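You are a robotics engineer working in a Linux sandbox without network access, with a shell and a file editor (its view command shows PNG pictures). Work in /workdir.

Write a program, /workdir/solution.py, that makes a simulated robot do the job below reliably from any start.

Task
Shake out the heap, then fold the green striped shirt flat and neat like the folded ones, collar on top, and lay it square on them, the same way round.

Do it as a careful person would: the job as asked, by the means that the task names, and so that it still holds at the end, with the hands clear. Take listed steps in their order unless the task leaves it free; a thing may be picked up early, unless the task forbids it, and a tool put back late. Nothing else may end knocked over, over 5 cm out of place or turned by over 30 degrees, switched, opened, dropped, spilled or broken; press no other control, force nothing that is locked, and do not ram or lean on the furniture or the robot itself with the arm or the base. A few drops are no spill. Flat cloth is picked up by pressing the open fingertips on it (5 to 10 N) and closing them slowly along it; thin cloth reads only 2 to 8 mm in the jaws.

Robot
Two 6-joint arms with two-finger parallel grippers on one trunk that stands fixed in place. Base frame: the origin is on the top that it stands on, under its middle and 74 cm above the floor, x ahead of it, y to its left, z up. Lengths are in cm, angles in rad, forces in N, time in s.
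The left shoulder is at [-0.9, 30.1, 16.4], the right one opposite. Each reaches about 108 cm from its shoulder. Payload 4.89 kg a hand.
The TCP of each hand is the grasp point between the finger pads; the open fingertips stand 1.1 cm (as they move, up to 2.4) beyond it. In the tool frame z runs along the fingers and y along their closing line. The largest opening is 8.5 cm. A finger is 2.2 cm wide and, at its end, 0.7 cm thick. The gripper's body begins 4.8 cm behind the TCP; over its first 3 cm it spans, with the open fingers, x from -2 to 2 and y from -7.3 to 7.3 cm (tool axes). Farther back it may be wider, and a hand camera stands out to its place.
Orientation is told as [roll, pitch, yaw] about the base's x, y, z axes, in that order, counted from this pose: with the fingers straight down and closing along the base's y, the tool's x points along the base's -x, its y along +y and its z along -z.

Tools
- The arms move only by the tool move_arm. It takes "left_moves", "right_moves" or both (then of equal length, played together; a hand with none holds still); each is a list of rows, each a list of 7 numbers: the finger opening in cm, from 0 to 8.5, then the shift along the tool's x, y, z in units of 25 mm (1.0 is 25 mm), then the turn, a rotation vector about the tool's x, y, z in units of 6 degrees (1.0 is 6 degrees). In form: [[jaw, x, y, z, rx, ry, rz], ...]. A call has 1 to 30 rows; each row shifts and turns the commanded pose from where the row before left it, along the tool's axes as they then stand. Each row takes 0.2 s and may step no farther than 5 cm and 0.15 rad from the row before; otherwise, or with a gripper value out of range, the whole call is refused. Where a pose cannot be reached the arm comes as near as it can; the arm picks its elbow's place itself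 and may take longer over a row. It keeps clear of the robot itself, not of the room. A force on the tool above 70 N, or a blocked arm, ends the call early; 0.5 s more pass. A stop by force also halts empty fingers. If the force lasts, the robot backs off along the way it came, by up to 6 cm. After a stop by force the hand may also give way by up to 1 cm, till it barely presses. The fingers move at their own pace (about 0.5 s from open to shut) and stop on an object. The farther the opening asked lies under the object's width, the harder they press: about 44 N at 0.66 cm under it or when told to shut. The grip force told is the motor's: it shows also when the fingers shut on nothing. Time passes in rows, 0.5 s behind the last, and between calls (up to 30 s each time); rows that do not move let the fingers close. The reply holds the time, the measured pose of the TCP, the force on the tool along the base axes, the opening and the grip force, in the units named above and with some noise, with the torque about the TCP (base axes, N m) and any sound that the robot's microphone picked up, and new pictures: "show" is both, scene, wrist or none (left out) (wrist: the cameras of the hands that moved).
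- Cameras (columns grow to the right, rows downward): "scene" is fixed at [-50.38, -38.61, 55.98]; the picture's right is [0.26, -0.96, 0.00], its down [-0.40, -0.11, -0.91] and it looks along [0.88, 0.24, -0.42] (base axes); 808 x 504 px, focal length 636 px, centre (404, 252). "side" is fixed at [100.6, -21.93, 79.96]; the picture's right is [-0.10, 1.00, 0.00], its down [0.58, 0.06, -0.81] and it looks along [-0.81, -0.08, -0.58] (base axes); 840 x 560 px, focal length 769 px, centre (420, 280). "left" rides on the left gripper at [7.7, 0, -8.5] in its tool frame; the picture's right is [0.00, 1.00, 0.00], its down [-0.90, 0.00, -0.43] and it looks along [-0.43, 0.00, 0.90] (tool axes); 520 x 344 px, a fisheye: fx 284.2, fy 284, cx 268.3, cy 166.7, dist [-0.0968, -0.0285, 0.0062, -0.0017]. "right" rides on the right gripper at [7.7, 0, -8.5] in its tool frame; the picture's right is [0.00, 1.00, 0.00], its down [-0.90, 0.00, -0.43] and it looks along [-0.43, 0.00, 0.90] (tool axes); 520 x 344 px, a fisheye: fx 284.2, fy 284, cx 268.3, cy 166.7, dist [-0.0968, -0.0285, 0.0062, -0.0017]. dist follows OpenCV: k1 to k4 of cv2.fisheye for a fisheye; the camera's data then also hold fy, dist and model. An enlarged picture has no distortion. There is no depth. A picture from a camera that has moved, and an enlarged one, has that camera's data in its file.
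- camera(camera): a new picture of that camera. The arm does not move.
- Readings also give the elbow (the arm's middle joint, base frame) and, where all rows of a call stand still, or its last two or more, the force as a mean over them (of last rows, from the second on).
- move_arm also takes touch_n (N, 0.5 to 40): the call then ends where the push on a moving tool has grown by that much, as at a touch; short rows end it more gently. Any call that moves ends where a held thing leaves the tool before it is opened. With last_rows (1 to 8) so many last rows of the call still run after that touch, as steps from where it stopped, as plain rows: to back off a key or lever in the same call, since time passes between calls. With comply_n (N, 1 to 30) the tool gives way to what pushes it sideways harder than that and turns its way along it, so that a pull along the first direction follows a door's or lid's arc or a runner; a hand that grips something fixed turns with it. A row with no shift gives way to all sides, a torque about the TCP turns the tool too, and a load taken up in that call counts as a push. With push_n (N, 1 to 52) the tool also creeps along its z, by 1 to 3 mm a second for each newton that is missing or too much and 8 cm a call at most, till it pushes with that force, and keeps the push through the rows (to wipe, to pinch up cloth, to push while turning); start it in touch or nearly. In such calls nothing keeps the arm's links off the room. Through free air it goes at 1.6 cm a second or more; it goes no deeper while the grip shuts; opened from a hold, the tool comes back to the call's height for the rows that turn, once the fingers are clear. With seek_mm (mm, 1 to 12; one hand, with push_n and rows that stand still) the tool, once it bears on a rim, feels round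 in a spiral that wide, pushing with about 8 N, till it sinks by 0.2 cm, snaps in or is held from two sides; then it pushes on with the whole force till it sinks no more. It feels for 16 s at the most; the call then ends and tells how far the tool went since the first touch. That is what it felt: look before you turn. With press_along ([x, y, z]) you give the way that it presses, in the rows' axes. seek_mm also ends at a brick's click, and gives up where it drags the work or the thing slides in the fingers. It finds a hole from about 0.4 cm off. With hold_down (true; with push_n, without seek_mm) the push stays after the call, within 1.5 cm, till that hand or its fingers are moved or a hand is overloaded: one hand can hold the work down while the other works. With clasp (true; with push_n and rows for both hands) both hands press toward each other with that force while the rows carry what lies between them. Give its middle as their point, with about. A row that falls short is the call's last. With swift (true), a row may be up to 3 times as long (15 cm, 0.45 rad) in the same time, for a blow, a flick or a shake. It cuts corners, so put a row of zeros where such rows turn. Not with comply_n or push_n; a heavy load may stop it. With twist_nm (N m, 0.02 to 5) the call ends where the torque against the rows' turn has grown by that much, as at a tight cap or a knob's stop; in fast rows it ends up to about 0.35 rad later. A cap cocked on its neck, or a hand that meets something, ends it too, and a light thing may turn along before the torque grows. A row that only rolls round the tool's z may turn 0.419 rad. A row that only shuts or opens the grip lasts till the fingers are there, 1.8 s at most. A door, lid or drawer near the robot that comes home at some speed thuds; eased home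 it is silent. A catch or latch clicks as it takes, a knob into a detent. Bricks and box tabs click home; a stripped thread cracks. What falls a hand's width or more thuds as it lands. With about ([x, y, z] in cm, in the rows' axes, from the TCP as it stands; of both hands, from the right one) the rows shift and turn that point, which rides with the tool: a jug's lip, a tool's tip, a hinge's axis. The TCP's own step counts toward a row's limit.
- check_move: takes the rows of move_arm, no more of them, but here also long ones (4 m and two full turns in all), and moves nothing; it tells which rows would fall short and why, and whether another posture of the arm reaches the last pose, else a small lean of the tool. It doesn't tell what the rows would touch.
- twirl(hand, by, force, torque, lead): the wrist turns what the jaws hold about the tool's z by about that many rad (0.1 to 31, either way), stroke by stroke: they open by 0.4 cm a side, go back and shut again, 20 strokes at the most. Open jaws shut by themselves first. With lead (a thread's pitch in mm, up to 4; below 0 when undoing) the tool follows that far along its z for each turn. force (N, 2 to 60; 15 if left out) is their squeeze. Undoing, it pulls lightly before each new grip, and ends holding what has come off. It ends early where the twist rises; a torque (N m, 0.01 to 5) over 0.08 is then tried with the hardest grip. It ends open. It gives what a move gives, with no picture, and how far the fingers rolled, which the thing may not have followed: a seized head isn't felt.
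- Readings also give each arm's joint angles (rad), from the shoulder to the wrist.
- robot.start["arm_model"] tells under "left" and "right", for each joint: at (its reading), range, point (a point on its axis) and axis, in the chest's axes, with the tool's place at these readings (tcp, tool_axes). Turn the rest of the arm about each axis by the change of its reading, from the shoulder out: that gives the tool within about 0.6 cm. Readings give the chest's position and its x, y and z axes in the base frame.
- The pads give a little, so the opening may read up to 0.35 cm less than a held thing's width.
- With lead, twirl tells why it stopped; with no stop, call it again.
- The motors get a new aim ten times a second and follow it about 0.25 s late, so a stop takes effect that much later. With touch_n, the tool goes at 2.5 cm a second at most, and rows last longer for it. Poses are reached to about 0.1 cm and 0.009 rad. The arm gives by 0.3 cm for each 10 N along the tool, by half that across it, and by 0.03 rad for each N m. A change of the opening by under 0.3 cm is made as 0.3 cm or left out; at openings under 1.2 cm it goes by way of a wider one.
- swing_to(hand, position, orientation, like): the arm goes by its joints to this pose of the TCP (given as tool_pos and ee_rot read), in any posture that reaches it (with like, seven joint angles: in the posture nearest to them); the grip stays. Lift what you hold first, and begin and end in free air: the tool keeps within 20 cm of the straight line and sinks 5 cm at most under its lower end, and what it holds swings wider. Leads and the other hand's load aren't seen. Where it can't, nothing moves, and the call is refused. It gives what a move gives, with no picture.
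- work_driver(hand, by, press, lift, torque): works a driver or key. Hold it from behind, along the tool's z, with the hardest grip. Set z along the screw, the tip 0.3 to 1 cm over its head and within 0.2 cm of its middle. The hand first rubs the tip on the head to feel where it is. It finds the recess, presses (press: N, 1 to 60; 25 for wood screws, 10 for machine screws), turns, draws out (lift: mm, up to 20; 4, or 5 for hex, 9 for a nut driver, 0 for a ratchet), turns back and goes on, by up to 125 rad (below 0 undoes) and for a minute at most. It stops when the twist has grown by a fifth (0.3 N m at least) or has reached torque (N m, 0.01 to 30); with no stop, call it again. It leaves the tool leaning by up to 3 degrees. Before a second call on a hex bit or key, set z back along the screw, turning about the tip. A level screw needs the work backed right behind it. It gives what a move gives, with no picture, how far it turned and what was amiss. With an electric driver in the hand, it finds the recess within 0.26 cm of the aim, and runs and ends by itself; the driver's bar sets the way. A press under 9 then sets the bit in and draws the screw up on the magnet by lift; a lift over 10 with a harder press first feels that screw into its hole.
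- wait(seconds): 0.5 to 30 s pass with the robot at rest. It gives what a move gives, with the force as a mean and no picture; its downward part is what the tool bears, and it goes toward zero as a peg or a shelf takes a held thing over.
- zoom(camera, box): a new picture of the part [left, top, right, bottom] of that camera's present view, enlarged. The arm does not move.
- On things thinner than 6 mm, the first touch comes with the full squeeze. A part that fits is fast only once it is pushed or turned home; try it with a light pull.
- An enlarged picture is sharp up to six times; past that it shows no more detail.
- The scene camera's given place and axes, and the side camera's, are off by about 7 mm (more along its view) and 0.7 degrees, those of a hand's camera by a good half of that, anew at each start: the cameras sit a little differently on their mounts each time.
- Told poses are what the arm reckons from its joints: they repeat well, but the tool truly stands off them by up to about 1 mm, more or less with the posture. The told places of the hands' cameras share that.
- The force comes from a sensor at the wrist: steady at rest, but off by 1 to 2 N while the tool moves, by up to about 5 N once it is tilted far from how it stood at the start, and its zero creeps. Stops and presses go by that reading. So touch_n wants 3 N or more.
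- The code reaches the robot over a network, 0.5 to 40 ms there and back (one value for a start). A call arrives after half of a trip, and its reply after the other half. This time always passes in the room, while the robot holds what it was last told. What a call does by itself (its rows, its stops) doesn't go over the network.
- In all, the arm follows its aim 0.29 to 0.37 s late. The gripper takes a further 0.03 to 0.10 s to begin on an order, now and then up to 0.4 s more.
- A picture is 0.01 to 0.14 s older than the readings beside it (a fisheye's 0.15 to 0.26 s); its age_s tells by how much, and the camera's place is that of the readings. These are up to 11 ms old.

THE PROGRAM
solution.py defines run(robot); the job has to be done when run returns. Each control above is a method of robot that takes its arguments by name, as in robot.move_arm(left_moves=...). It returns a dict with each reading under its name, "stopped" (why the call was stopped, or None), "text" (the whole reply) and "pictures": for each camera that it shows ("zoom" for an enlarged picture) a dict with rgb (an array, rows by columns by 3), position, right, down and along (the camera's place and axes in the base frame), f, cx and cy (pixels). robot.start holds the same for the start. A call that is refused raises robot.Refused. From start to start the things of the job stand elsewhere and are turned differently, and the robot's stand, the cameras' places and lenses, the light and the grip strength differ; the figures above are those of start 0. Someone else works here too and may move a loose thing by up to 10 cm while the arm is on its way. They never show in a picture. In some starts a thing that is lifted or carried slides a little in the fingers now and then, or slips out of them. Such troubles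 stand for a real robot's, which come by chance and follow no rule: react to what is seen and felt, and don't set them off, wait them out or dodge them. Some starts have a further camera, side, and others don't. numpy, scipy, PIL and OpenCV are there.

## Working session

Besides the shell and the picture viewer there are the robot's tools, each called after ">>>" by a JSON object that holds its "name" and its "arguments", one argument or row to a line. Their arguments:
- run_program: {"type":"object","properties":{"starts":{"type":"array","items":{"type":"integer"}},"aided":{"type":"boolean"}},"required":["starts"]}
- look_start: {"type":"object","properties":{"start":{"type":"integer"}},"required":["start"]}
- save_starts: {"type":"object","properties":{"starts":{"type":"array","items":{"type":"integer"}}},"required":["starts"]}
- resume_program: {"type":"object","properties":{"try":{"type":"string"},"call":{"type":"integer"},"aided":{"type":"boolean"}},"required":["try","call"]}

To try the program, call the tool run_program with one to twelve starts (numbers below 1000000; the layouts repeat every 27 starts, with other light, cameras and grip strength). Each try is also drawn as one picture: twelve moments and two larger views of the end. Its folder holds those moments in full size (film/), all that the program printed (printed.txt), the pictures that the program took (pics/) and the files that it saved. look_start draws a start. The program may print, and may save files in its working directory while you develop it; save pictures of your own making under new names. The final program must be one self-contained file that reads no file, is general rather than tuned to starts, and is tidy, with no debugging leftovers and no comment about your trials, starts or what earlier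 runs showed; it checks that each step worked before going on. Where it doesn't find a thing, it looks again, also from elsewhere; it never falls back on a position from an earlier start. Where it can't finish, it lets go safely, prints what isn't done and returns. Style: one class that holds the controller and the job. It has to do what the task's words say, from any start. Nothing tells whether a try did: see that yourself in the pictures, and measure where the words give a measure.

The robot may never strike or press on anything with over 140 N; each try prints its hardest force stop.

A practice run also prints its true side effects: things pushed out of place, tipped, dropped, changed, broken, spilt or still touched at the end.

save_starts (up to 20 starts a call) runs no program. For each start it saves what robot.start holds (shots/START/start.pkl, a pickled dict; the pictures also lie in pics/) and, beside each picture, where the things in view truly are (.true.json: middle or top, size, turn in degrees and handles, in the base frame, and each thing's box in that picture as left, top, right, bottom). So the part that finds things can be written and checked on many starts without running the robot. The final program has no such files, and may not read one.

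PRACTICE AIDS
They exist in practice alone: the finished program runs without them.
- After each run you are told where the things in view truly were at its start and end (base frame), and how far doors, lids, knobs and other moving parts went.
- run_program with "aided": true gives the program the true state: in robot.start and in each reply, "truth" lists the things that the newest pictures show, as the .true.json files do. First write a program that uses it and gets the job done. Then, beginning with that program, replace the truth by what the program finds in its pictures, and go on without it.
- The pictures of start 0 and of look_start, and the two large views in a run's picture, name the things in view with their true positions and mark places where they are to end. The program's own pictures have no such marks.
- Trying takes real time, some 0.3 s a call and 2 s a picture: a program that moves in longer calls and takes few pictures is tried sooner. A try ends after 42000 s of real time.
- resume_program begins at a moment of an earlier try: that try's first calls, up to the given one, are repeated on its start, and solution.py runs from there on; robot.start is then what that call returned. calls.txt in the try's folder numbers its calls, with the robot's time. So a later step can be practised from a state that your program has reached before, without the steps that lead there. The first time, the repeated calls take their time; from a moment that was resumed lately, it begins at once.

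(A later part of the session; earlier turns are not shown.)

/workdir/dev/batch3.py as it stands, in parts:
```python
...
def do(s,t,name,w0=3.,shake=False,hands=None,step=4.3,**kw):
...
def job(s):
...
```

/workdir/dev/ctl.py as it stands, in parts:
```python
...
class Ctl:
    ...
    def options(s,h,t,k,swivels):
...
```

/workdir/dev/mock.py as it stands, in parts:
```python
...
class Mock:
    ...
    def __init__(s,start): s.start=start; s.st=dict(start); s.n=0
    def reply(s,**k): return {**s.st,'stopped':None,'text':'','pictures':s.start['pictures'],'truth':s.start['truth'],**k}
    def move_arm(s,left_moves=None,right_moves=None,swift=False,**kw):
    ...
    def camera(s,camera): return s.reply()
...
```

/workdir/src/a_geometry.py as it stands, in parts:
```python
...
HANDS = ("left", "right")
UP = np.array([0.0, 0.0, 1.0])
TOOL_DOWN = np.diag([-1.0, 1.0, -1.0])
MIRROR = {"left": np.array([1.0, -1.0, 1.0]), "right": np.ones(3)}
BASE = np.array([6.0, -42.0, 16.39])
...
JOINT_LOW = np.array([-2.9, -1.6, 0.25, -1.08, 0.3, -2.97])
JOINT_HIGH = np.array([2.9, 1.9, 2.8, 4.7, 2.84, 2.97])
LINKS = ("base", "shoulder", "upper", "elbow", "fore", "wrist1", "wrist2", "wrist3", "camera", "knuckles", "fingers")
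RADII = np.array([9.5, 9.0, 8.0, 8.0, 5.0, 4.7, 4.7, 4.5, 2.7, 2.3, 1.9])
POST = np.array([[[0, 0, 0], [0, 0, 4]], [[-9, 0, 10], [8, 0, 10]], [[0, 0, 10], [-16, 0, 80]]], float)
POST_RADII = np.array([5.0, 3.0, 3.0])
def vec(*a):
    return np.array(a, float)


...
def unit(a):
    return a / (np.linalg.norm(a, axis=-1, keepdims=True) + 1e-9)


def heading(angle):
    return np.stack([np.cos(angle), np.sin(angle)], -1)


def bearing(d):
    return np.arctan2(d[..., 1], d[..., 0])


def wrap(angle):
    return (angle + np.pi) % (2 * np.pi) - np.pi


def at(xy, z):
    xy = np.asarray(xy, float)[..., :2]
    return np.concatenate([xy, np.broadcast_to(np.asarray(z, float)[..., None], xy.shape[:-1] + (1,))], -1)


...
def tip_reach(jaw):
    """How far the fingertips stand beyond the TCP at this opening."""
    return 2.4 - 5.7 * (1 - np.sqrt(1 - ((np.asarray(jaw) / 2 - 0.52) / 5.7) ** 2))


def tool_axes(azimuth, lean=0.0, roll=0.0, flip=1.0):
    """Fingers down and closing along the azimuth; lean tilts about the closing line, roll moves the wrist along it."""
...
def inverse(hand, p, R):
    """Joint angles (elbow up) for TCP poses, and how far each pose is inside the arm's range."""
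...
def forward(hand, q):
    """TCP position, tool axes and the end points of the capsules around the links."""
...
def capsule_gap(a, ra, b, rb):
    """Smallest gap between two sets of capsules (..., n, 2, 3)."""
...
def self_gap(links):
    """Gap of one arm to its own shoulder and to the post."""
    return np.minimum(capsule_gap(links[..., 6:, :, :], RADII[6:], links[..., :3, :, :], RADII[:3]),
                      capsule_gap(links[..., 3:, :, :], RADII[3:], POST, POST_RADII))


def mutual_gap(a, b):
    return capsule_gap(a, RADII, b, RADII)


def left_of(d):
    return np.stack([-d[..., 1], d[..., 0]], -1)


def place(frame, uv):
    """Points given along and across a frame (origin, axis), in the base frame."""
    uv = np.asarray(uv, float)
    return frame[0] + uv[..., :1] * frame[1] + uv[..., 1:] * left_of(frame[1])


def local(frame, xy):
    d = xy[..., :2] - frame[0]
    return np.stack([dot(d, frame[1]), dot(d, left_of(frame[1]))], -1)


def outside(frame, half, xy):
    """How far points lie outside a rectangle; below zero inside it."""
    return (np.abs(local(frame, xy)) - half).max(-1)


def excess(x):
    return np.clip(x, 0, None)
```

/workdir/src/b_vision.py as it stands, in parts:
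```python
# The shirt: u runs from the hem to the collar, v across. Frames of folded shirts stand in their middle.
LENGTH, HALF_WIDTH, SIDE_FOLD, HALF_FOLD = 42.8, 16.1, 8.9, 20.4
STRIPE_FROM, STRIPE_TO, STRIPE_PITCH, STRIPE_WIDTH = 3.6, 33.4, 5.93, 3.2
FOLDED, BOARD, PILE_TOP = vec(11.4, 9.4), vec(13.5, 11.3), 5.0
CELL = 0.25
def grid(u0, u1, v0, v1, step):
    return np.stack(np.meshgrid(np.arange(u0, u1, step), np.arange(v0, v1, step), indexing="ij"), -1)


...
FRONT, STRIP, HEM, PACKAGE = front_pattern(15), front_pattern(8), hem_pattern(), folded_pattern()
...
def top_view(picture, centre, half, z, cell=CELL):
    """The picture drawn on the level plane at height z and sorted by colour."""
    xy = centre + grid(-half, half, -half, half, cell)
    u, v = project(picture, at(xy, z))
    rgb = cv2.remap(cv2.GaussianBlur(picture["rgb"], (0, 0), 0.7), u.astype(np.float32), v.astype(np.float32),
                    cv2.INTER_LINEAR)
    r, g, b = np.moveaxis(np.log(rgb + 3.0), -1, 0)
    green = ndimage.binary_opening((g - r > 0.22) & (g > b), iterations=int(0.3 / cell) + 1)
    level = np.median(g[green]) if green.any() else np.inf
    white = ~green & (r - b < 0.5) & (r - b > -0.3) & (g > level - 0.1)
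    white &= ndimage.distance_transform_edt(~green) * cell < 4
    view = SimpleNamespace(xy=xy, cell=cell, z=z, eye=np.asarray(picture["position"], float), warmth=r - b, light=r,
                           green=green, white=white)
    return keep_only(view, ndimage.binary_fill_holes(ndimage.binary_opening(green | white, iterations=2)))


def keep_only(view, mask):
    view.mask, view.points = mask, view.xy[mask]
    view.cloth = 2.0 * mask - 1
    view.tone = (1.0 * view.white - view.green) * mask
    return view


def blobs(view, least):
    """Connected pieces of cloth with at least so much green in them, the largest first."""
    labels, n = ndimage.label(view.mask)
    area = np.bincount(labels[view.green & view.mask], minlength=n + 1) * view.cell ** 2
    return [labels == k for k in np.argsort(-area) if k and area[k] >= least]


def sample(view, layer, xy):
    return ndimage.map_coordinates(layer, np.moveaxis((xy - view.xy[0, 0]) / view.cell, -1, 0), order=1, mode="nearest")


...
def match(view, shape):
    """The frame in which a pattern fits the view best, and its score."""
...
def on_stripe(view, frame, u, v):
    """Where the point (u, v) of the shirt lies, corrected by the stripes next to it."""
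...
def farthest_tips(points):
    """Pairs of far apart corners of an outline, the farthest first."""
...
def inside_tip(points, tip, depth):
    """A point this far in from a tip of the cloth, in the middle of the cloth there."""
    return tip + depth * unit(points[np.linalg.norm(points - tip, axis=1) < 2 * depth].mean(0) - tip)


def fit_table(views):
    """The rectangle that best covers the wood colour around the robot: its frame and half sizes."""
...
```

```bash
cd /workdir; python - <<'E'
s=open('src/b_vision.py').read()
s=s.replace('''    white = ~green & (r - b < 0.5) & (r - b > -0.3) & (g > level - 0.1)
    white &= ndimage.distance_transform_edt(~green) * cell < 4
''','''    white = ~green & (np.abs(r - b) < 0.32) & (g > level - 0.1) & (ndimage.distance_transform_edt(~green) * cell < 4)
    if white.any():
        white &= r - b < np.median((r - b)[white]) + 0.17
''')
open('src/b_vision.py','w').write(s)
E
cat > src/c_tracks.py <<'E'


# The four ways to handle the shirt. jaw and push: the pinch. closing: its direction against the line between the hands,
# swivels: other directions that will do. length: what hangs below the hands, top: how high they go, drag: how far the
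# cloth is pulled along once it lies. tilt: how far the wrists lean ahead at the end. speed: cm a row.
SHAKE = SimpleNamespace(jaw=3.5, push=6, closing=np.pi / 2, swivels=np.radians([0, 45, -45, 90]), length=29, top=45,
                        drag=4, tilt=0.26, firm=0.3, speed=4.6, span=39, inset=2.0)
SPREAD = SimpleNamespace(jaw=3.0, push=6, closing=0.0, swivels=np.radians([0, 30, -30]), length=41, top=50,
                         drag=5, tilt=0.2, firm=1.5, speed=4.3, grip=(1.0, 13.2))
TUCK = SimpleNamespace(jaw=3.0, push=6, closing=np.pi / 2, swivels=np.zeros(1), length=0, tilt=0.78, firm=3.0,
                       speed=2.5, grips=np.array([[2.5, 8.9], [37.0, 8.9]]), reach=(6.0, 10.5))
STACK = SimpleNamespace(jaw=4.0, push=8, closing=np.pi / 2, swivels=np.zeros(1), length=21, top=32,
                        drag=3, tilt=0.52, firm=1.5, speed=3.5, side=6.8, inset=1.2)

# The tilts (lean, roll) that a hand may take along a track, and the cost of what cannot be done.
TILTS = np.radians([(a, b) for a in range(-60, 61, 15) for b in range(-60, 61, 15) if np.hypot(a, b) < 62])
CAN_PINCH = (TILTS[:, 1] == 0) & (np.abs(TILTS[:, 0]) < 0.55)
TILT_CHANGE = ((TILTS[:, None] - TILTS) ** 2).sum(-1)
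BARRED = 1e3
MAST = vec(-5, 0)


def crowding(gap):
    return 0.05 * np.clip(3 - gap, 0, 3) ** 2 + (gap < 0) * (BARRED - 30 * gap)


def hand_track(style, grips, floor, keys, turns, onward, hang=0):
    """Fingertip points of the hands: above the grips, on them, through the keys and away."""
    points, angles, hang_key = [at(grips, floor + 10), at(grips, floor)], [0.0, 0.0], 1
    ahead = np.sin(style.tilt) * onward
    for i, (key, turn) in enumerate(zip([*keys, keys[-1] + at(8 * ahead, 8)], [*turns, turns[-1]])):
        n = int(np.linalg.norm(key - points[-1], axis=-1).max() / 14) + 2
        points += list(np.linspace(points[-1], key, n)[1:])
        angles += list(np.linspace(angles[-1], turn, n)[1:])
        if i == hang:
            hang_key = len(points) - 1
    wrist, weight = np.zeros((len(points), 2)), np.full(len(points), 0.25)
    wrist[-4:], weight[1], weight[-2] = ahead, 2.5, style.firm
    azimuth = bearing(grips[-1] - grips[0]) + style.closing + np.array(angles)
    return SimpleNamespace(style=style, points=np.array(points), azimuth=azimuth, wrist=wrist, weight=weight,
                           hang=hang_key)


def lay_track(style, grips, floor, ends, onward, base=0.0, slack=0.0, bulge=0.0):
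    """Lift the cloth, take it round the mast and lay it out behind the hands as they sink onward to the ends."""
    back = style.length + style.drag
    start = ends - back * onward
    here, there = grips.mean(0) - MAST, start.mean(0) - MAST
    turn = wrap(bearing(ends[-1] - ends[0]) - bearing(grips[-1] - grips[0]))
    first = bearing(grips[-1] - grips[0])
    if abs(turn) > 2.4 and np.sin(first + turn / 2) * (np.sin(first) + np.sin(first + turn)) < 0:
        turn -= 2 * np.pi * np.sign(turn)
    f = np.linspace(0, 1, int(max(np.linalg.norm(there - here) / 12, abs(turn) / 0.45)) + 2)[:, None]
    radius = (1 - f) * np.linalg.norm(here) + f * np.linalg.norm(there) + bulge * np.sin(np.pi * f)
    middle = MAST + radius * heading((1 - f) * bearing(here) + f * bearing(there))[:, 0]
    span = (1 - f) * np.linalg.norm(grips[-1] - grips[0]) + f * (np.linalg.norm(ends[-1] - ends[0]) - slack)
    half = span / 2 * heading(first + f * turn)[:, 0]
    keys = [at(grips, floor + 5), *at(np.stack([middle - half, middle + half], 1)[:, :len(grips)], style.top)]
    turns, hang = [0.0, *(f[:, 0] * turn)], len(keys) - 1
    sinking = [(back, style.top - base)] * bool(slack) + [(back, style.length + 1)]
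    sinking += [(0.28 * style.length + style.drag, 0.28 * style.length + 1), (1.5, 3), (0, 1.5)]
    keys += [at(ends - b * onward, base + z) for b, z in sinking]
    return hand_track(style, grips, floor, keys, turns + [turn] * len(sinking), onward, hang)


def tuck_track(grips, outward, reach):
    """Lift a fold line in over the shirt till the flap hangs, then set it back down on the flap."""
    reach = np.asarray(reach, float)
    keys = [at(grips - (back * reach + more)[:, None] * outward, up * reach + over) for back, more, up, over in
            ((0.4, 0, 0.4, 1), (1, 1, 1, 2), (1, 1.5, 1, -0.5), (0.5, 1, 0.5, 0.5), (0, 1, 0, 2), (0, 0.3, 0, 1.6))]
    return hand_track(TUCK, grips, 0.3, keys, [0.0] * len(keys), outward)


def effort(*pairs):
    """A rough cost of reaching pairs of points in turn, each hand keeping to its own end of the pairs."""
    costs = []
    for order in (1, -1):
        cost = 0
        for pair in pairs:
            pair = pair[..., ::order, :]
            r = np.linalg.norm(pair - [(BASE * MIRROR[hand])[:2] for hand in HANDS], axis=-1)
            cost = cost + (excess(27 - r) ** 2 / 64 + excess(r - 76) ** 2 / 80 + excess(8 - pair[..., 0]) / 12).sum(-1)
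            cost = cost + 4 * excess(0.3 - unit(pair[..., 0, :] - pair[..., 1, :])[..., 1]) ** 2
        costs.append(cost)
    return np.minimum(*costs)


def cheapest(choices, other=None):
    """The cheapest run of tilts through a hand's choices, clear of the other arm's links if they are given."""
    cost = choices.cost
    if other is not None:
        cost, open_ = cost.copy(), np.nonzero(cost < BARRED)
        cost[open_] += 0.5 * crowding(mutual_gap(choices.links[open_], other[open_[1]]))
    total, came_from = cost[:, 0], []
    for n in range(1, cost.shape[1]):
        onward = total[:, None] + choices.step[:, n - 1]
        came_from.append(onward.argmin(-1))
        total = onward.min(-1) + cost[:, n]
    layer, last = np.unravel_index(total.argmin(), total.shape)
    tilts = [last]
    for before in came_from[::-1]:
        tilts.insert(0, before[layer, tilts[0]])
    n = np.arange(len(tilts))
    own = choices.cost[layer, n, tilts].sum() + choices.step[layer, n[:-1], tilts[1:], tilts[:-1]].sum()
    return SimpleNamespace(cost=own, total=total.min(), layer=choices.layers[layer],
                           **{name: getattr(choices, name)[layer, n, tilts] for name in ("p", "R", "q", "links")})
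E
cat > src/d_job.py <<'E'


class ShirtFolder:
    """Moves the two arms and does the job."""

    def __init__(self, robot):
        self.robot, self.state = robot, dict(robot.start)
        self.jaw = {hand: min(8.5, self.state[f"{hand}_width"]) for hand in HANDS}
        self.table = self.pile = self.outline = None
        self.random = np.random.default_rng(0)

    # Readings and motion

    def pose(self, hand):
        turn = Rotation.from_euler("xyz", self.state[f"{hand}_ee_rot"]).as_matrix()
        return np.array(self.state[f"{hand}_tool_pos"], float), turn @ TOOL_DOWN

    def joints(self, hand):
        return np.delete(np.array(self.state[f"{hand}_joint angles"], float), 2)

    def holds(self, hand):
        return self.jaw[hand] == 0 and self.state[f"{hand}_width"] > 0.1

    def send(self, rows, **options):
        self.state.update(self.robot.move_arm(**{f"{hand}_moves": r for hand, r in rows.items()}, **options))
        self.jaw.update({hand: r[-1][0] for hand, r in rows.items()})

    def follow(self, ways, step=4.6, turn=0.138, jaws=None, **options):
        """Play the poses (positions, axes) of the hands together; False if they did not get to the last."""
        jaws = {**self.jaw, **(jaws or {})}
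        count = len(next(iter(ways.values()))[0])
        path = {hand: [self.pose(hand)] for hand in ways}
        for i, pace in enumerate(np.broadcast_to(step, count)):
            moves = {hand: (*path[hand][-1], p[i] - path[hand][-1][0],
                            Rotation.from_matrix(path[hand][-1][1].T @ R[i]).as_rotvec())
                     for hand, (p, R) in ways.items()}
            n = int(max(max(np.linalg.norm(d) / pace, np.linalg.norm(w) / turn) for _, _, d, w in moves.values())) + 1
            for hand, (p, R, d, w) in moves.items():
                path[hand] += [(p + f * d, R @ Rotation.from_rotvec(f * w).as_matrix()) for f in np.arange(1, n + 1) / n]
        scale = 3 if options.get("swift") else 1
        for first in range(1, len(next(iter(path.values()))), 30):
            goals = {hand: poses[first:first + 30] for hand, poses in path.items()}
            self.send({hand: self.rows(hand, poses, jaws[hand], scale) for hand, poses in goals.items()}, **options)
            if self.state["stopped"] or any(np.linalg.norm(self.pose(h)[0] - g[-1][0]) > 2.5 for h, g in goals.items()):
                return False
        return True

    def rows(self, hand, poses, jaw, scale):
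        (p, R), rows = self.pose(hand), []
        for goal, axes in poses:
            d, w = R.T @ (goal - p), Rotation.from_matrix(R.T @ axes).as_rotvec()
            d *= min(1, 4.98 * scale / (np.linalg.norm(d) + 1e-9))
            w *= min(1, 0.1495 * scale / (np.linalg.norm(w) + 1e-9))
            rows.append([float(jaw), *(d / 2.5).tolist(), *(w / np.radians(6)).tolist()])
            p, R = p + R @ d, R @ Rotation.from_rotvec(w).as_matrix()
        return rows

    def lift(self, hands, heights, **options):
        """Take the hands through these heights, counted from where they are."""
        return self.follow({hand: ([self.pose(hand)[0] + z * UP for z in heights], [self.pose(hand)[1]] * len(heights))
                            for hand in hands}, **options)

    def travel(self, goal, jaws=None):
        """Take the empty hands through free air to these joint angles."""
        for _ in range(3):
            corners = self.route(goal)
            q = np.vstack([np.linspace(a, b, 120) for a, b in zip(corners, corners[1:])])
            poses = {hand: forward(hand, q[:, k])[:2] for k, hand in enumerate(HANDS)}
            rows = np.max([np.maximum(np.linalg.norm(np.diff(p, axis=0), axis=1) / 4.3,
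                                      Rotation.from_matrix(R[:-1].transpose(0, 2, 1) @ R[1:]).magnitude() / 0.128)
                           for p, R in poses.values()], 0).cumsum()
            i = [*np.searchsorted(rows, np.linspace(0, rows[-1], int(rows[-1]) + 2)[1:-1]), -1, -1]
            if self.follow({hand: (p[i], R[i]) for hand, (p, R) in poses.items()}, 4.95, 0.149, jaws):
                return
        raise RuntimeError("an arm is held up")

    # Planning

    def ground(self, xy, margin=3.0):
        if self.pile is None:
            return np.zeros(xy.shape[:-1])
        return (PILE_TOP + 0.5) * (outside(self.pile, BOARD, xy) < margin)

    def clearance(self, xy):
        """How far places on the table are from its edges, from the pile and from the robot's feet."""
        feet = [np.linalg.norm(xy - (BASE * m)[:2], axis=-1) - 8 for m in MIRROR.values()]
        return np.min([-outside(*self.table, xy), outside(self.pile, BOARD, xy), np.linalg.norm(xy, axis=-1) - 7, *feet], 0)

    def room(self, hand, q):
        """How clear an arm is of itself, the table, the pile and the room behind it, and its links."""
        links = forward(hand, q)[2]
        ends = links[..., 3:10, :, :]
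        height = (ends[..., 2] - self.ground(ends)).min(-1) - (7, 4.5, 4, 4, 4, 2.3, 1.5)
        return np.min([self_gap(links), height.min(-1), 40 * (q[..., 1] + 0.5)], 0), links

    def parks(self, hand):
        """Postures in which an idle arm can wait, and their links."""
        now = self.joints(hand)
        q = np.array([now] + [[a, b, c, b + c, 1.57, now[5] / 2] for a in (-1.7, -1.3, -0.9, -0.5, 0, 0.5)
                              for b, c in ((0, 1.35), (0.35, 0.9))])
        gap, links = self.room(hand, q)
        usable = (gap > 0) & (links[:, -1, 1, 2] > 14)
        return q[usable], links[usable]

    def route(self, goal):
        """Corners of a free way for both arms in joint space, found by growing a tree from either end."""
        ends = np.array([[self.joints(hand) for hand in HANDS], [goal.get(hand, self.joints(hand)) for hand in HANDS]])
        floors = [min(13, forward(hand, ends[:, k])[2][:, 8:, :, 2].min() - 1.5) for k, hand in enumerate(HANDS)]

        def gap(q):
            gaps, links = zip(*(self.room(hand, q[..., k, :]) for k, hand in enumerate(HANDS)))
            heights = [arm[..., 8:, :, 2].min((-1, -2)) - floor for arm, floor in zip(links, floors)]
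            return np.min([*gaps, *heights, mutual_gap(*links)])

        def free(a, b):
            return gap(np.linspace(a, b, int(np.abs((b - a) * (1, 1, 1, 0.6, 0.6, 0.3)).max() / 0.06) + 2)) >= least

        least = min(1.0, gap(ends) - 0.3)
        if free(*ends):
            return list(ends)
        trees = [[[end]] for end in ends]
        for n in range(1500):
            q = ends[0] + self.random.random((2, 1)) * (ends[1] - ends[0]) - (0, 0.1, 0.2, 0.3, 0, 0)
            q += self.random.normal(0, min(0.8, 0.15 + 0.01 * n), (2, 6)) * (1, 0.6, 0.6, 0.6, 0.5, 0.3)
            q = np.clip(q, JOINT_LOW, JOINT_HIGH)
            if gap(q) < least + 1 or min(inverse(h, *forward(h, q[k])[:2])[1] for k, h in enumerate(HANDS)) < 0:
                continue
            joined = []
            for tree in trees:
                nearest = min(tree, key=lambda branch: np.abs(branch[-1] - q).sum())
                branch = next((b for b in (tree[0], nearest) if free(b[-1], q)), None)
                if branch:
                    tree.append(branch + [q])
                    joined.append(branch)
            if len(joined) == 2:
                return joined[0] + [q] + joined[1][::-1]
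        raise RuntimeError("there is no free way for the arms")

    def choices(self, hand, track, k, layers):
        """Every tilt of a hand at every key of a track, for each layer (swivel, flip), with its cost."""
        R = tool_axes(track.azimuth[:, None] + layers[:, :1, None], TILTS[:, 0], TILTS[:, 1], layers[:, 1:, None])
        p = track.points[:, k, None] - tip_reach(0) * R[..., 2]
        q, gap = inverse(hand, p, R)
        gap[:, :2, ~CAN_PINCH] = -9
        live = (gap > 0).any(2).all(1)
        if not live.any():
            return None
        layers, R, p, q, gap = layers[live], R[live], p[live], q[live], gap[live]
        reached, links = gap > 0, np.zeros(gap.shape + (len(RADII), 2, 3), np.float32)
        room, links[reached] = self.room(hand, q[reached])
        gap[reached] = np.minimum(gap[reached], room)
        cost = crowding(gap) + track.weight[:, None] * ((R[..., :2, 2] + track.wrist[:, None]) ** 2).sum(-1)
        cost[:, 0] += 0.6 * np.abs(layers[:, :1]) + 0.03 * np.abs(q[:, 0, :, 5] - self.joints(hand)[5])
        jump = np.abs(q[:, 1:, :, None, ::5] - q[:, :-1, None, :, ::5]).max(-1)
        step = 0.5 * TILT_CHANGE + BARRED * ((jump > 1.2) | (TILT_CHANGE > 0.35))
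        step[:, 0] += BARRED * (TILT_CHANGE > 0)
        return SimpleNamespace(layers=layers, p=p, R=R, q=q, links=links, cost=cost, step=step)

    def plan_with(self, track, layers):
        """The poses along a track for these hands (each with its layers), or None."""
        choices, ways, park = [], [], {}
        for k, hand in enumerate(layers):
            choices.append(self.choices(hand, track, k, layers[hand]))
            ways.append(choices[-1] and cheapest(choices[-1]))
            if not ways[-1] or ways[-1].cost > BARRED / 2:
                return None
        if len(ways) == 1:
            idle = next(hand for hand in HANDS if hand not in layers)
            q, links = self.parks(idle)
            j = mutual_gap(ways[0].links, links[:, None]).min(1).argmax()
            park[idle], other = q[j], np.broadcast_to(links[j], ways[0].links.shape)
        else:
            for k in (0, 1, 0, 1) if mutual_gap(ways[0].links, ways[1].links).min() < 3 else ():
                ways[k] = cheapest(choices[k], ways[1 - k].links)
                if k and ways[k].total < BARRED / 2:
                    break
            other = ways[1].links
        cost = sum(way.cost for way in ways) + crowding(mutual_gap(ways[0].links, other)).sum()
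        if cost > BARRED / 2:
            return None
        return SimpleNamespace(cost=cost + self.snagging(track, ways[0].links, other), track=track, park=park,
                               ways=dict(zip(layers, ways)))

    def snagging(self, track, *arms):
        """The cost of hanging cloth that brushes the robot or is held beyond the table."""
        top = np.concatenate([track.points, track.points.mean(1, keepdims=True)], 1)[2:-2]
        cloth = np.stack([top - UP, at(top, np.clip(top[..., 2] - track.style.length - 2, 0, None))], -2)
        gaps = [capsule_gap(cloth, np.full(top.shape[1], 3.0), arm[2:-2, :5], RADII[:5]) for arm in arms]
        gaps.append(capsule_gap(cloth, np.full(top.shape[1], 3.0), POST, POST_RADII))
        return 0.08 * excess(-np.min(gaps, 0)).sum() + 0.02 * excess(outside(*self.table, top)).sum()

    def plan(self, track):
        """The best plan for a track with either hand at either end, or None."""
        plans = []
        for swivels in filter(len, (track.style.swivels[:1], track.style.swivels[1:])):
            swivels = {track.style.swivels[0], *swivels}
            layers = np.array([(swivel, flip) for swivel in swivels for flip in (1, -1)])
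            for hands in itertools.permutations(HANDS, track.points.shape[1]):
                plans.append(self.plan_with(track, dict.fromkeys(hands, layers)))
            if any(plan and plan.cost < 6 for plan in plans):
                break
        return min(filter(None, plans), key=lambda plan: plan.cost, default=None)

    def places(self, footprint):
        """Frames all over the table, and how badly a footprint (u, v, clearance, weight), mirrored in v, fits there."""
        xy = grid(-10, 80, -70, 71, 3.0).reshape(-1, 2)
        xy, axes = xy[self.clearance(xy) > 5], heading(np.radians(np.arange(0, 360, 15)))
        frames = np.repeat(xy, len(axes), 0)[:, None], np.tile(axes, (len(xy), 1))[:, None]
        footprint = np.vstack([footprint, np.multiply(footprint, (1, -1, 1, 1))])
        return frames, excess(footprint[:, 2] - self.clearance(place(frames, footprint[:, :2]))) @ footprint[:, 3]

    def best_place(self, frames, misfit, guess, tracks, tries=60):
        """The plan for the first of the tracks that a frame gives, at the frame where all of them go best."""
        guess, found = misfit + guess, []
        for _ in range(tries):
            i = guess.argmin()
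            if len(found) == 6 or found and guess[i] > min(cost for cost, _ in found):
                break
            frame = frames[0][i, 0], frames[1][i, 0]
            alike = (np.linalg.norm(frames[0][:, 0] - frame[0], axis=1) < 7) & (frames[1][:, 0] @ frame[1] > 0.95)
            guess[alike] += 30
            wanted = tracks(frame)
            plans = list(itertools.takewhile(bool, map(self.plan, wanted)))
            if len(plans) == len(wanted):
                plans[0].frame = frame
                found.append((misfit[i] + 0.5 * sum(plan.cost for plan in plans), plans[0]))
        return min(found, key=lambda f: f[0], default=(0, None))[1]

    # Seeing

    def look(self, points, z=0.0):
        """A picture from above in which neither arm nor fingers hide these points."""
        middle, best = (points.min(0) + points.max(0)) / 2, (np.inf,)
        offsets = np.vstack([np.zeros(2), 14 * heading(np.arange(6) * np.pi / 3)])
        eyes = np.repeat([at(middle + offset, height) for offset in offsets for height in (58, 48)], 12, 0)
        aim = Rotation.from_rotvec(np.cross(-UP, unit(at(middle, z) - eyes))).as_matrix()
        R = aim @ tool_axes(np.arange(len(eyes)) * np.pi / 6, 0.26)
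        sight = np.stack(np.broadcast_arrays(eyes[:, None], at(points, z)), -2)
        x, y, depth = np.einsum("npi,nij->jnp", unit(sight[..., 1, :] - sight[..., 0, :]), R)
        pitch = np.arctan2(-x, depth)
        unseen = excess(-0.1 - pitch) + excess(pitch - np.where(np.abs(y) < 0.22, 0.9, 0.6))
        for hand, idle in (HANDS, HANDS[::-1]):
            q, gap = inverse(hand, eyes - R @ CAMERA, R)
            room, links = self.room(hand, q)
            parks, parked = self.parks(idle)
            own = np.minimum(capsule_gap(sight[:, :, None], np.zeros(1), links[:, None, :6], RADII[:6]),
                             capsule_gap(sight[:, :, None], np.zeros(1), POST, POST_RADII))
            other = capsule_gap(sight[:, None, :, None], np.zeros(1), parked[:, None], RADII)
            cost = (BARRED * (np.minimum(gap, room) < 1) + 12 * unseen.sum(1) + 0.4 * np.clip(2 - own, 0, 6).sum(1)
                    + 0.1 * np.linalg.norm(eyes[:, :2] - middle, axis=1) + 0.25 * np.abs(q - self.joints(hand)).max(1))
            cost = (cost[:, None] + BARRED * (mutual_gap(links[:, None], parked) < 2)
                    + 0.4 * np.clip(4 - other, 0, 8).sum(2) + 0.2 * np.abs(parks - self.joints(idle)).max(1))
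            i, j = np.unravel_index(cost.argmin(), cost.shape)
            if cost[i, j] < best[0]:
                best = cost[i, j], hand, {hand: q[i], idle: parks[j]}
        if best[0] >= BARRED:
            return self.look(points + 0.2 * (MIDDLE - middle), z)
        self.travel(best[2], dict.fromkeys(HANDS, 8.5))
        return self.picture(best[1])

    def picture(self, hand):
        return self.robot.camera(camera=hand)["pictures"][hand]

    def lookouts(self):
        """Places spread over the table, from which to look for a thing that is missing."""
        frame, half = self.table
        return sorted(place(frame, half * [(0, 0), (0.5, 0.5), (0.5, -0.5), (-0.5, 0.5), (-0.5, -0.5)]),
                      key=lambda xy: np.linalg.norm(xy - MIDDLE))

    def survey(self):
        """Find the table, the pile and roughly the heap."""
        self.travel({hand: inverse(hand, SURVEY * MIRROR[hand], tool_axes(np.pi / 2, 0.44))[0] for hand in HANDS})
        pictures = [self.picture(hand) for hand in HANDS]
        self.table = fit_table([top_view(picture, MIDDLE, 90, 0, 1.0) for picture in pictures])
        frame, score = max((match(top_view(p, vec(25, 0), 55, PILE_TOP, 0.5), PACKAGE) for p in pictures),
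                           key=lambda found: found[1])
        self.pile = frame
        if score < 0.75:
            self.find_pile()
        heaps = [view.points.mean(0) for view in map(self.shirt_in, pictures) if view]
        self.outline = ring(np.mean(heaps, 0) if heaps else MIDDLE, 15)

    def find_pile(self, shirt=None):
        """Measure the pile from above, leaving out the frame of a shirt that lies near it."""
        for spot in [self.pile[0], *self.lookouts()]:
            for _ in range(2):
                view = top_view(self.look(ring(spot, 15), PILE_TOP), spot, 36, PILE_TOP)
                if shirt:
                    keep_only(view, view.mask & (outside(shirt, vec(22, 10), seen_at(view, 1.0)) > 0))
                frame, score = match(view, PACKAGE)
                if score > 0.72 and np.linalg.norm(frame[0] - spot) < 6:
                    self.pile = frame
                    return
                if score < 0.55:
                    break
                spot = frame[0]
        raise RuntimeError("the pile is not to be found")

    def shirt_in(self, picture):
        """The top view of the shirt alone, or None if the picture does not show it."""
        centre = MIDDLE
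        for half, cell in ((70, 0.5), (36, CELL)):
            view = top_view(picture, centre, half, 0.5, cell)
            pile = np.minimum(*(outside(self.pile, FOLDED, xy) for xy in (view.xy, seen_at(view, PILE_TOP))))
            pieces = blobs(keep_only(view, view.mask & (pile > 1.5) & (outside(*self.table, view.xy) < 12)), 50)
            if not pieces:
                return None
            points = keep_only(view, pieces[0]).points
            centre = (points.min(0) + points.max(0)) / 2
        return view

    def find_shirt(self):
        """The top view of the shirt from straight above it."""
        for outline in [self.outline] + [ring(spot, 25) for spot in self.lookouts()]:
            for _ in range(3):
                picture = self.look(outline)
                frame, score = match(top_view(picture, self.pile[0], 28, PILE_TOP, 0.5), PACKAGE)
                if score > 0.75 and 2.5 < np.linalg.norm(frame[0] - self.pile[0]) < 13:
                    self.pile = frame
                view = self.shirt_in(picture)
                if view is None:
                    break
                self.outline = view.points[(view.points @ heading(np.arange(8) * np.pi / 4).T).argmax(0)]
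                if np.abs(self.outline.min(0) + self.outline.max(0) - outline.min(0) - outline.max(0)).max() < 18:
                    return view
                outline = self.outline
        raise RuntimeError("the shirt is not to be found")

    # Handling cloth

    def pinch(self, plan, toward=None):
        """Press the open fingertips on the cloth and close them along it; True if every hand has cloth."""
        style, ways = plan.track.style, plan.ways
        self.travel({**plan.park, **{hand: way.q[0] for hand, way in ways.items()}}, dict.fromkeys(ways, style.jaw))
        over = {hand: way.p[1] + 1.1 * abs(way.R[1][2, 0]) * UP + (tip_reach(0) - tip_reach(style.jaw)) * way.R[1][:, 2]
                for hand, way in ways.items()}
        rest = {hand: self.state[f"{hand}_contact_force"][2] for hand in ways}
        if not self.follow({hand: ([over[hand] + 2 * UP, over[hand] + 0.6 * UP], [way.R[1]] * 2)
                            for hand, way in ways.items()}, step=[4.6, 1]):
            return False
        for _ in range(4):
            self.send({hand: [[style.jaw, 0, 0, 0, 0, 0, 0]] * 4 for hand in ways}, push_n=style.push)
            if all(self.state[f"{hand}_contact_force"][2] - rest[hand] > 0.55 * style.push for hand in ways):
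                break
        openings, rows = [*np.arange(style.jaw - 0.8, 1.0, -0.8), 0, 0], {}
        for hand in ways:
            aside = 0 if toward is None else self.pose(hand)[1][:2, 1] @ toward(self.pose(hand)[0][:2])
            aside *= (style.jaw / 2 - 0.3) / 2.5 / (len(openings) - 1)
            rows[hand] = [[float(jaw), 0.12 * (-1) ** k, float(aside * (k > 0)), -0.01, 0, 0, 0]
                          for k, jaw in enumerate(openings)]
        self.send(rows)
        return all(map(self.holds, ways))

    def carry(self, plan, keys, **options):
        """Take the hands through keys of a plan. Returns the keys that are left if a hand loses the cloth."""
        keys, holding = list(keys), [hand for hand in plan.ways if self.holds(hand)]
        while keys:
            if self.follow({hand: (way.p[keys], way.R[keys]) for hand, way in plan.ways.items()}, **options):
                return []
            away = sum(np.linalg.norm(way.p[keys] - self.pose(hand)[0], axis=1) for hand, way in plan.ways.items())
            keys = keys[away.argmin() + 1:]
            if not all(map(self.holds, holding)):
                break
        return keys

    def let_go(self, plan, key=-1):
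        """Open the fingers, draw them out of the cloth and go to a key of the plan."""
        ways, jaws = {}, {}
        for hand, way in plan.ways.items():
            p, R = self.pose(hand)
            ways[hand] = [p - back * R[:, 2] for back in (0.3, 0.6, 0.9, 3)] + [way.p[key]], [R] * 4 + [way.R[key]]
            jaws[hand] = min(8.5, max(2.5, self.state[f"{hand}_width"] + 1.8))
        self.follow(ways, 3.5, jaws=jaws)

    def take(self, plan, toward=None):
        """Pinch the cloth and bring it to where it hangs; False, with empty hands, if that fails."""
        if not self.pinch(plan, toward):
            self.let_go(plan, 0)
            return False
        keys = range(2, plan.track.hang + 1)
        left = self.carry(plan, keys, step=4.8 if plan.track.style.length else plan.track.style.speed)
        if all(map(self.holds, plan.ways)):
            return True
        if plan.track.style is STACK:
            self.carry(plan, range(keys.stop - len(left) - 1, 1, -1))
            self.let_go(plan, 0)
        else:
            self.lay(plan, keys.stop - len(left))
        return False

    def lay(self, plan, first=None):
        """Lay the cloth down along the rest of the plan and let go."""
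        keys = range(first or plan.track.hang + 1, len(plan.track.points) - 1)
        while keys:
            keys = self.carry(plan, keys, step=plan.track.style.speed)
        self.let_go(plan)

    # The job

    def shake_out(self, view):
        """Lift the shirt by two tips, stretch and shake it and lay it down; False if there is no way to."""
        frames, misfit = self.places([(13, 20, 3, 1), (0, 17, 0, 0.2), (-8, 17, 1, 0.6), (-15, 17, 2, 1.5),
                                      (-15, 0, 2, 1), (-20, 15, 0, 0.2)])
        pairs = farthest_tips(view.points)
        for tips in pairs[self.shakes % 2:] + pairs[:1]:
            grips = np.array([inside_tip(view.points, tip, SHAKE.inset) for tip in tips])
            floor = 0.3 + self.ground(grips, 0.5)
            apart = np.linalg.norm(grips[1] - grips[0])
            widest = max(SHAKE.span, apart)
            safe = min(widest, apart * (0.5 + 0.5 * np.sqrt(max(1, AREA / area(view)))))

            def track(frame, span):
                ends = place(frame, [(13, span / 2), (13, -span / 2)])
                ends = ends[::1 if effort(grips, ends) < effort(grips, ends[::-1]) else -1]
                return lay_track(SHAKE, grips, floor, ends, frame[1], slack=max(0.1, span - safe))

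            ends, hem = place(frames, [(13, widest / 2), (13, -widest / 2)]), place(frames, [(-13, 13), (-13, -13)])
            guess = np.minimum(effort(grips, ends), effort(grips, ends[:, ::-1])) + effort(hem)
            plan = self.best_place(frames, misfit + effort(hem), guess - effort(hem),
                                   lambda frame: [track(frame, widest)], 25)
            if plan:
                break
        else:
            return False
        self.shakes += 1
        frame = plan.frame
        if self.take(plan):
            self.follow({hand: (way.p[[plan.track.hang + 1]], way.R[[plan.track.hang + 1]])
                         for hand, way in plan.ways.items()}, touch_n=4)
            span = np.linalg.norm(np.subtract(*(p + tip_reach(0) * R[:, 2] for p, R in map(self.pose, HANDS))))
            if span < widest - 1:
                layers = {hand: way.layer[None] for hand, way in plan.ways.items()}
                plan = self.plan_with(track(frame, max(safe, span - 1.5)), layers) or plan
                self.carry(plan, [plan.track.hang + 1])
            self.lift(HANDS, [-10, 0, -10, 0, 0], step=14, swift=True)
            self.lay(plan, plan.track.hang + 2)
            self.outline = place(frame, [(13, 23), (13, -23), (-16, 17), (-16, -17)])
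        return True

    def spread(self, view, hem):
        """Lift the shirt by the corners of its hem and lay it out face up; False if there is no way to."""
        uv = local(hem, view.points)
        inset, side = SPREAD.grip
        grips = place(hem, [(uv[np.abs(uv[:, 1] - v) < 1.5, 0].min() + inset, v) for v in (side, -side)])
        face_up = sample(view, 1.0 * view.white, place(hem, grid(5, 12, -11, 11, 0.5))).mean() > 0.2
        ends = np.array([(inset - LENGTH / 2, side), (inset - LENGTH / 2, -side)])[::1 if face_up else -1]
        tucks = [(TUCK.grips - (LENGTH / 2, 0)) * (1, s) for s in (1, -1)]
        middle = np.array([(HALF_FOLD - LENGTH / 2, STACK.side), (HALF_FOLD - LENGTH / 2, -STACK.side)])
        frames, misfit = self.places([(-22, 11, 2, 3), (-11, 11, 1, 2), (0, 11, 2, 3), (11, 11, 1, 2), (21, 10, 2, 3),
                                      (22, 0, 1, 2), (-21, 16, 1, 0.6), (-5, 16, 0, 0.3), (12, 23, 0, 0.15),
                                      (26, 8, 0, 0.15)])
        guess = effort(grips, place(frames, ends)) + sum(effort(place(frames, tuck)) for tuck in tucks)
        guess += effort(place(frames, middle), self.stack_ends())

        def tracks(frame):
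            return [lay_track(SPREAD, grips, 0.3, place(frame, ends), -frame[1]), self.stack_track(place(frame, middle)),
                    *(tuck_track(place(frame, tuck), s * left_of(frame[1]), TUCK.reach) for tuck, s in zip(tucks, (1, -1)))]

        plan = self.best_place(frames, misfit, guess, tracks)
        if not plan:
            return False
        if self.take(plan, lambda xy: unit(grips.mean(0) - xy)):
            self.lay(plan)
            self.outline = place(plan.frame, [(u, s * v) for u, v in ((-22, 17), (12, 25), (22, 10)) for s in (1, -1)])
        return True

    def tuck(self, view, frame, side):
        """Turn one side of the shirt under along its outer stripe; False if there is no way to."""
        grips = np.array([on_stripe(view, frame, u, side * SIDE_FOLD) + side * (v - SIDE_FOLD) * left_of(frame[1])
                          for u, v in TUCK.grips])
        outward = side * left_of(frame[1])
        plan = self.plan(tuck_track(grips, outward, TUCK.reach))
        if plan and self.take(plan, lambda xy: -outward):
            self.lay(plan)
        return bool(plan)

    def stack_ends(self):
        return place(self.pile, [(STACK.inset - FOLDED[0], s * STACK.side) for s in (1, -1)])

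    def stack_track(self, grips):
        start = place(self.pile, (FOLDED[0] + STACK.drag, 0))
        return lay_track(STACK, grips, 0.5, self.stack_ends(), -self.pile[1], PILE_TOP + 0.3,
                         bulge=10 * (start[0] < 0))

    def stack(self, view, frame):
        """Pinch the strip across its middle and lay it doubled on the pile; False if there is no way to."""
        uv = local(frame, view.points)
        u = np.percentile(uv[:, 0], 99.8) - (LENGTH - HALF_FOLD)
        across = uv[np.abs(uv[:, 0] - u) < 3, 1]
        grips = place(frame, [(u, (across.min() + across.max()) / 2 + s * STACK.side) for s in (1, -1)])
        self.find_pile((place(frame, (LENGTH / 2, 0)), frame[1]))
        plan = self.plan(self.stack_track(grips))
        if plan and self.take(plan):
            self.lay(plan)
            self.stacked = True
        return bool(plan)

    def overhang(self, view, frame, side):
        """How far cloth sticks out beyond a fold line of the shirt."""
        return np.percentile(side * local(frame, view.points)[:, 1], 99.8) - FOLDED[1]

    def step(self):
        """Look at the shirt and do the next thing that it needs."""
        view = self.find_shirt()
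        if self.shakes:
            frame, score = match(view, STRIP)
            if score > 0.72:
                sides = [s for s in (1, -1) if self.overhang(view, frame, s) > 1.5 and self.tucks[s] < 2]
                if not sides and self.stack(view, frame):
                    return
                for side in sides:
                    if self.tuck(view, frame, side):
                        self.tucks[side] += 1
                        return
            self.tucks = {1: 0, -1: 0}
            hem, score = match(view, HEM)
            if score > 0.95 and self.spread(view, hem):
                return
        if not self.shake_out(view):
            raise RuntimeError("the shirt is out of reach")

    def run(self):
        self.shakes, self.tucks, self.stacked = 0, {1: 0, -1: 0}, False
        self.survey()
        for _ in range(8):
            self.step()
            if self.stacked:
                self.look(ring(self.pile[0], 17), PILE_TOP)
                return


def run(robot):
    ShirtFolder(robot).run()
E
python - <<'E'
s=open('/workdir/src/a_geometry.py').read()
s=s.replace('''LINKS = ("base", "shoulder", "upper", "elbow", "fore", "wrist1", "wrist2", "wrist3", "camera", "knuckles", "fingers")
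''','''CAMERA, SURVEY, MIDDLE = np.array([7.7, 0.0, -8.5]), np.array([40.0, -22.0, 52.0]), np.array([30.0, 0.0])
# Capsules: base, shoulder, upper arm, elbow, forearm, three wrist links, camera, knuckles, fingers.
''')
s+='''

def ring(centre, radius):
    return centre + radius * heading(np.arange(6) * np.pi / 3)
'''
open('/workdir/src/a_geometry.py','w').write(s)
s=open('/workdir/src/b_vision.py').read()
s=s.replace("LENGTH, HALF_WIDTH, SIDE_FOLD, HALF_FOLD = 42.8, 16.1, 8.9, 20.4","LENGTH, AREA, SIDE_FOLD, HALF_FOLD = 42.8, 1500.0, 8.9, 20.4")
s=s.replace('''def blobs(view''','''def area(view):
    return len(view.points) * view.cell ** 2


def seen_at(view, z):
    """Where the view's lines of sight cross another height."""
    return view.eye[:2] + (view.xy - view.eye[:2]) * (view.eye[2] - z) / (view.eye[2] - view.z)


def blobs(view''')
open('/workdir/src/b_vision.py','w').write(s)
E
cat dev/kin.py | head -60; python -c "
import pickle;s=pickle.load(open('/workdir/shots/15/start.pkl','rb'));print({k:v for k,v in s['pictures']['left'].items() if k!='rgb'}); print(s.keys())"; python -c "
import json;L=json.load(open('/workdir/dev/layouts.json'));print(L['3'])"
```

```text
import numpy as np
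LO=np.array([-2.967,-1.658,0.035,-1.152,-2.967,-3.054]); HI=np.array([2.967,1.955,2.862,4.765,2.967,3.054])
Z=np.array([0,0,1.])
def dot(a,b): return (a*b).sum(-1)
def ik(h,p,R):
    m=np.array([1,-1. if h=='left' else 1,1]); p=p*m; tx=R[...,0]*m; tz=R[...,2]*m
    p,tx,tz=np.broadcast_arrays(p,tx,tz)
    b=np.array([6,-42,16.39]); W3=p-24.2*tz; d=W3-b; r=np.hypot(d[...,0],d[...,1])
    q1=np.arctan2(d[...,1],d[...,0])-np.arcsin(np.clip(13.4/r,-1,1))
    f=np.stack([np.cos(q1),np.sin(q1),0*q1],-1); l=np.cross(Z,f)
    q5=np.arccos(np.clip(dot(tz,l),-1,1)); th=np.arctan2(-dot(tz,f),-tz[...,2])
    e=np.cos(th)[...,None]*f-np.sin(th)[...,None]*Z
    W2=W3-10*e; W1=W2-12.7*l; a=dot(W1-b,f); c=W1[...,2]-b[2]
    c3=(a*a+c*c-42.5**2-39.2**2)/(2*42.5*39.2); q3=np.arccos(np.clip(c3,-1,1))
    q2=np.arctan2(a,c)-np.arctan2(39.2*np.sin(q3),42.5+39.2*np.cos(q3))
    q6=np.arctan2(dot(tx,np.cross(e,tz)),-dot(tx,e))
    q=np.stack([q1,q2,q3,q2+q3-th,q5,q6],-1)
    E=b+42.5*(np.sin(q2)[...,None]*f+np.cos(q2)[...,None]*Z)
    ty=np.cross(tz,tx); b=b+0*p
    pts=dict(b=b,E=E,W1=W1,W2=W2,W3=W3,p=p,l=l,e=e,tx=tx,ty=ty,tz=tz,f=f)
    return q,(r>13.6)&(np.abs(c3)<1),{k:v*m for k,v in pts.items()}
def segdist(a0,a1,b0,b1):
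    u=a1-a0;v=b1-b0;w=a0-b0
    A=dot(u,u)+1e-9;B=dot(u,v);C=dot(v,v)+1e-9;D=dot(u,w);E=dot(v,w)
    s=np.clip((B*E-C*D)/(A*C-B*B+1e-9),0,1); t=np.clip((B*s+E)/C,0,1); s=np.clip((B*t-D)/A,0,1)
    return np.linalg.norm(w+s[...,None]*u-t[...,None]*v,axis=-1)

def caps(P):
    l,e,tz,p,tx,ty=P['l'],P['e'],P['tz'],P['p'],P['tx'],P['ty']; b=P['b']; E=P['E']; W1=P['W1'];W2=P['W2'];W3=P['W3']
    return dict(base=(b-14*Z,b+1*Z,9.5),sh=(b,b+14.5*l,9),up=(b+13.8*l,E+13.8*l,8),el=(E+14.5*l,E+1*l,8),fore=(E+.7*l,W1+.7*l,5),
      w1=(W1-1.5*l,W2,4.7),w2=(W2-1.5*e,W3,4.7),w3=(W3-1.5*tz,p-11*tz,4.5),cam=(p-9*tz+7*tx,p-10*tz-5*tx,2.7),fing=(p-5.5*tz-3.5*ty,p-5.5*tz+3.5*ty,2.3),tip=(p-5*tz,p+1*tz,1.9))
def gaps(A,B,ka=None,kb=None):
    return {(a,b):segdist(A[a][0],A[a][1],B[b][0],B[b][1])-A[a][2]-B[b][2] for a in ka or A for b in kb or B}
A=lambda *a:np.array(a,float)
POLE={'foot':(A(0,0,0),A(0,0,4),5),'plate':(A(-9,0,10),A(8,0,10),3),'mast':(A(0,0,10),A(-16,0,80),3)}
def audit(pl,Rl,pr,Rr):
    out={};C={}
    for h,p,R in(('left',pl,Rl),('right',pr,Rr)):
        q,ok,P=ik(h,p,R);C[h]=c=caps(P)
        out[(h,'reach')]=np.where(ok,9,-9); out[(h,'joint')]=50*np.minimum(q-LO,HI-q).min(-1)
        out.update({(h,)+k:v for k,v in {**gaps(c,POLE,['el','fore','w1','w2','w3','cam','fing','tip']),**gaps(c,c,['w2','w3','cam','fing','tip'],['base','sh','up'])}.items()})
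    out.update(gaps(C['left'],C['right']))
    return out
{'position': array([48.46, -0.8 , 43.82]), 'right': array([ 9.e-04,  1.e+00, -6.e-04]), 'down': array([ 9.029e-01, -6.000e-04,  4.299e-01]), 'along': array([ 4.299e-01, -9.000e-04, -9.029e-01]), 'f': 284.2, 'cx': 268.3, 'cy': 166.7, 'fy': 284.0, 'dist': array([-0.0968, -0.0285,  0.0062, -0.0017]), 'model': 'fisheye', 'age_s': 0.2}
dict_keys(['stopped', 'text', 'time_s', 'left_tool_pos', 'left_ee_rot', 'left_contact_force', 'left_wrist_torque', 'left_width', 'left_grasp_force', 'left_joint angles', 'left_elbow', 'right_tool_pos', 'right_ee_rot', 'right_contact_force', 'right_wrist_torque', 'right_width', 'right_grasp_force', 'right_joint angles', 'right_elbow', 'chest position', 'chest axes', 'pictures', 'arm_model'])
{'pile': None, 'heap': {'name': 'green striped shirt', 'centre': [45.0, -17.4, 3.2], 'corners': [[34.9, -21.4, 0.2], [57.1, -19.3, 0.3], [55.7, -13.8, 0.4], [33.2, -12.5, 0.9]], 'top_z': 11.1, 'own_corners': [[50.3, -11.4, 0.1], [45.7, -17.2, 0.1], [34.5, -13.9, 0.1], [54.4, -18.9, 0.1]], 'lies_open': 0.21, 'neck': [37.5, -21.8, 0.5]}, 'table': [[13.531708342096273, -5.421519099333883], [0.6946583704589973, 0.7193398003386511], [40.5, 59.5]], 'seen_pile': [[14.589228143992909, 19.181469509615127], [-0.44411047250275626, -0.895972035396964]]}
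```

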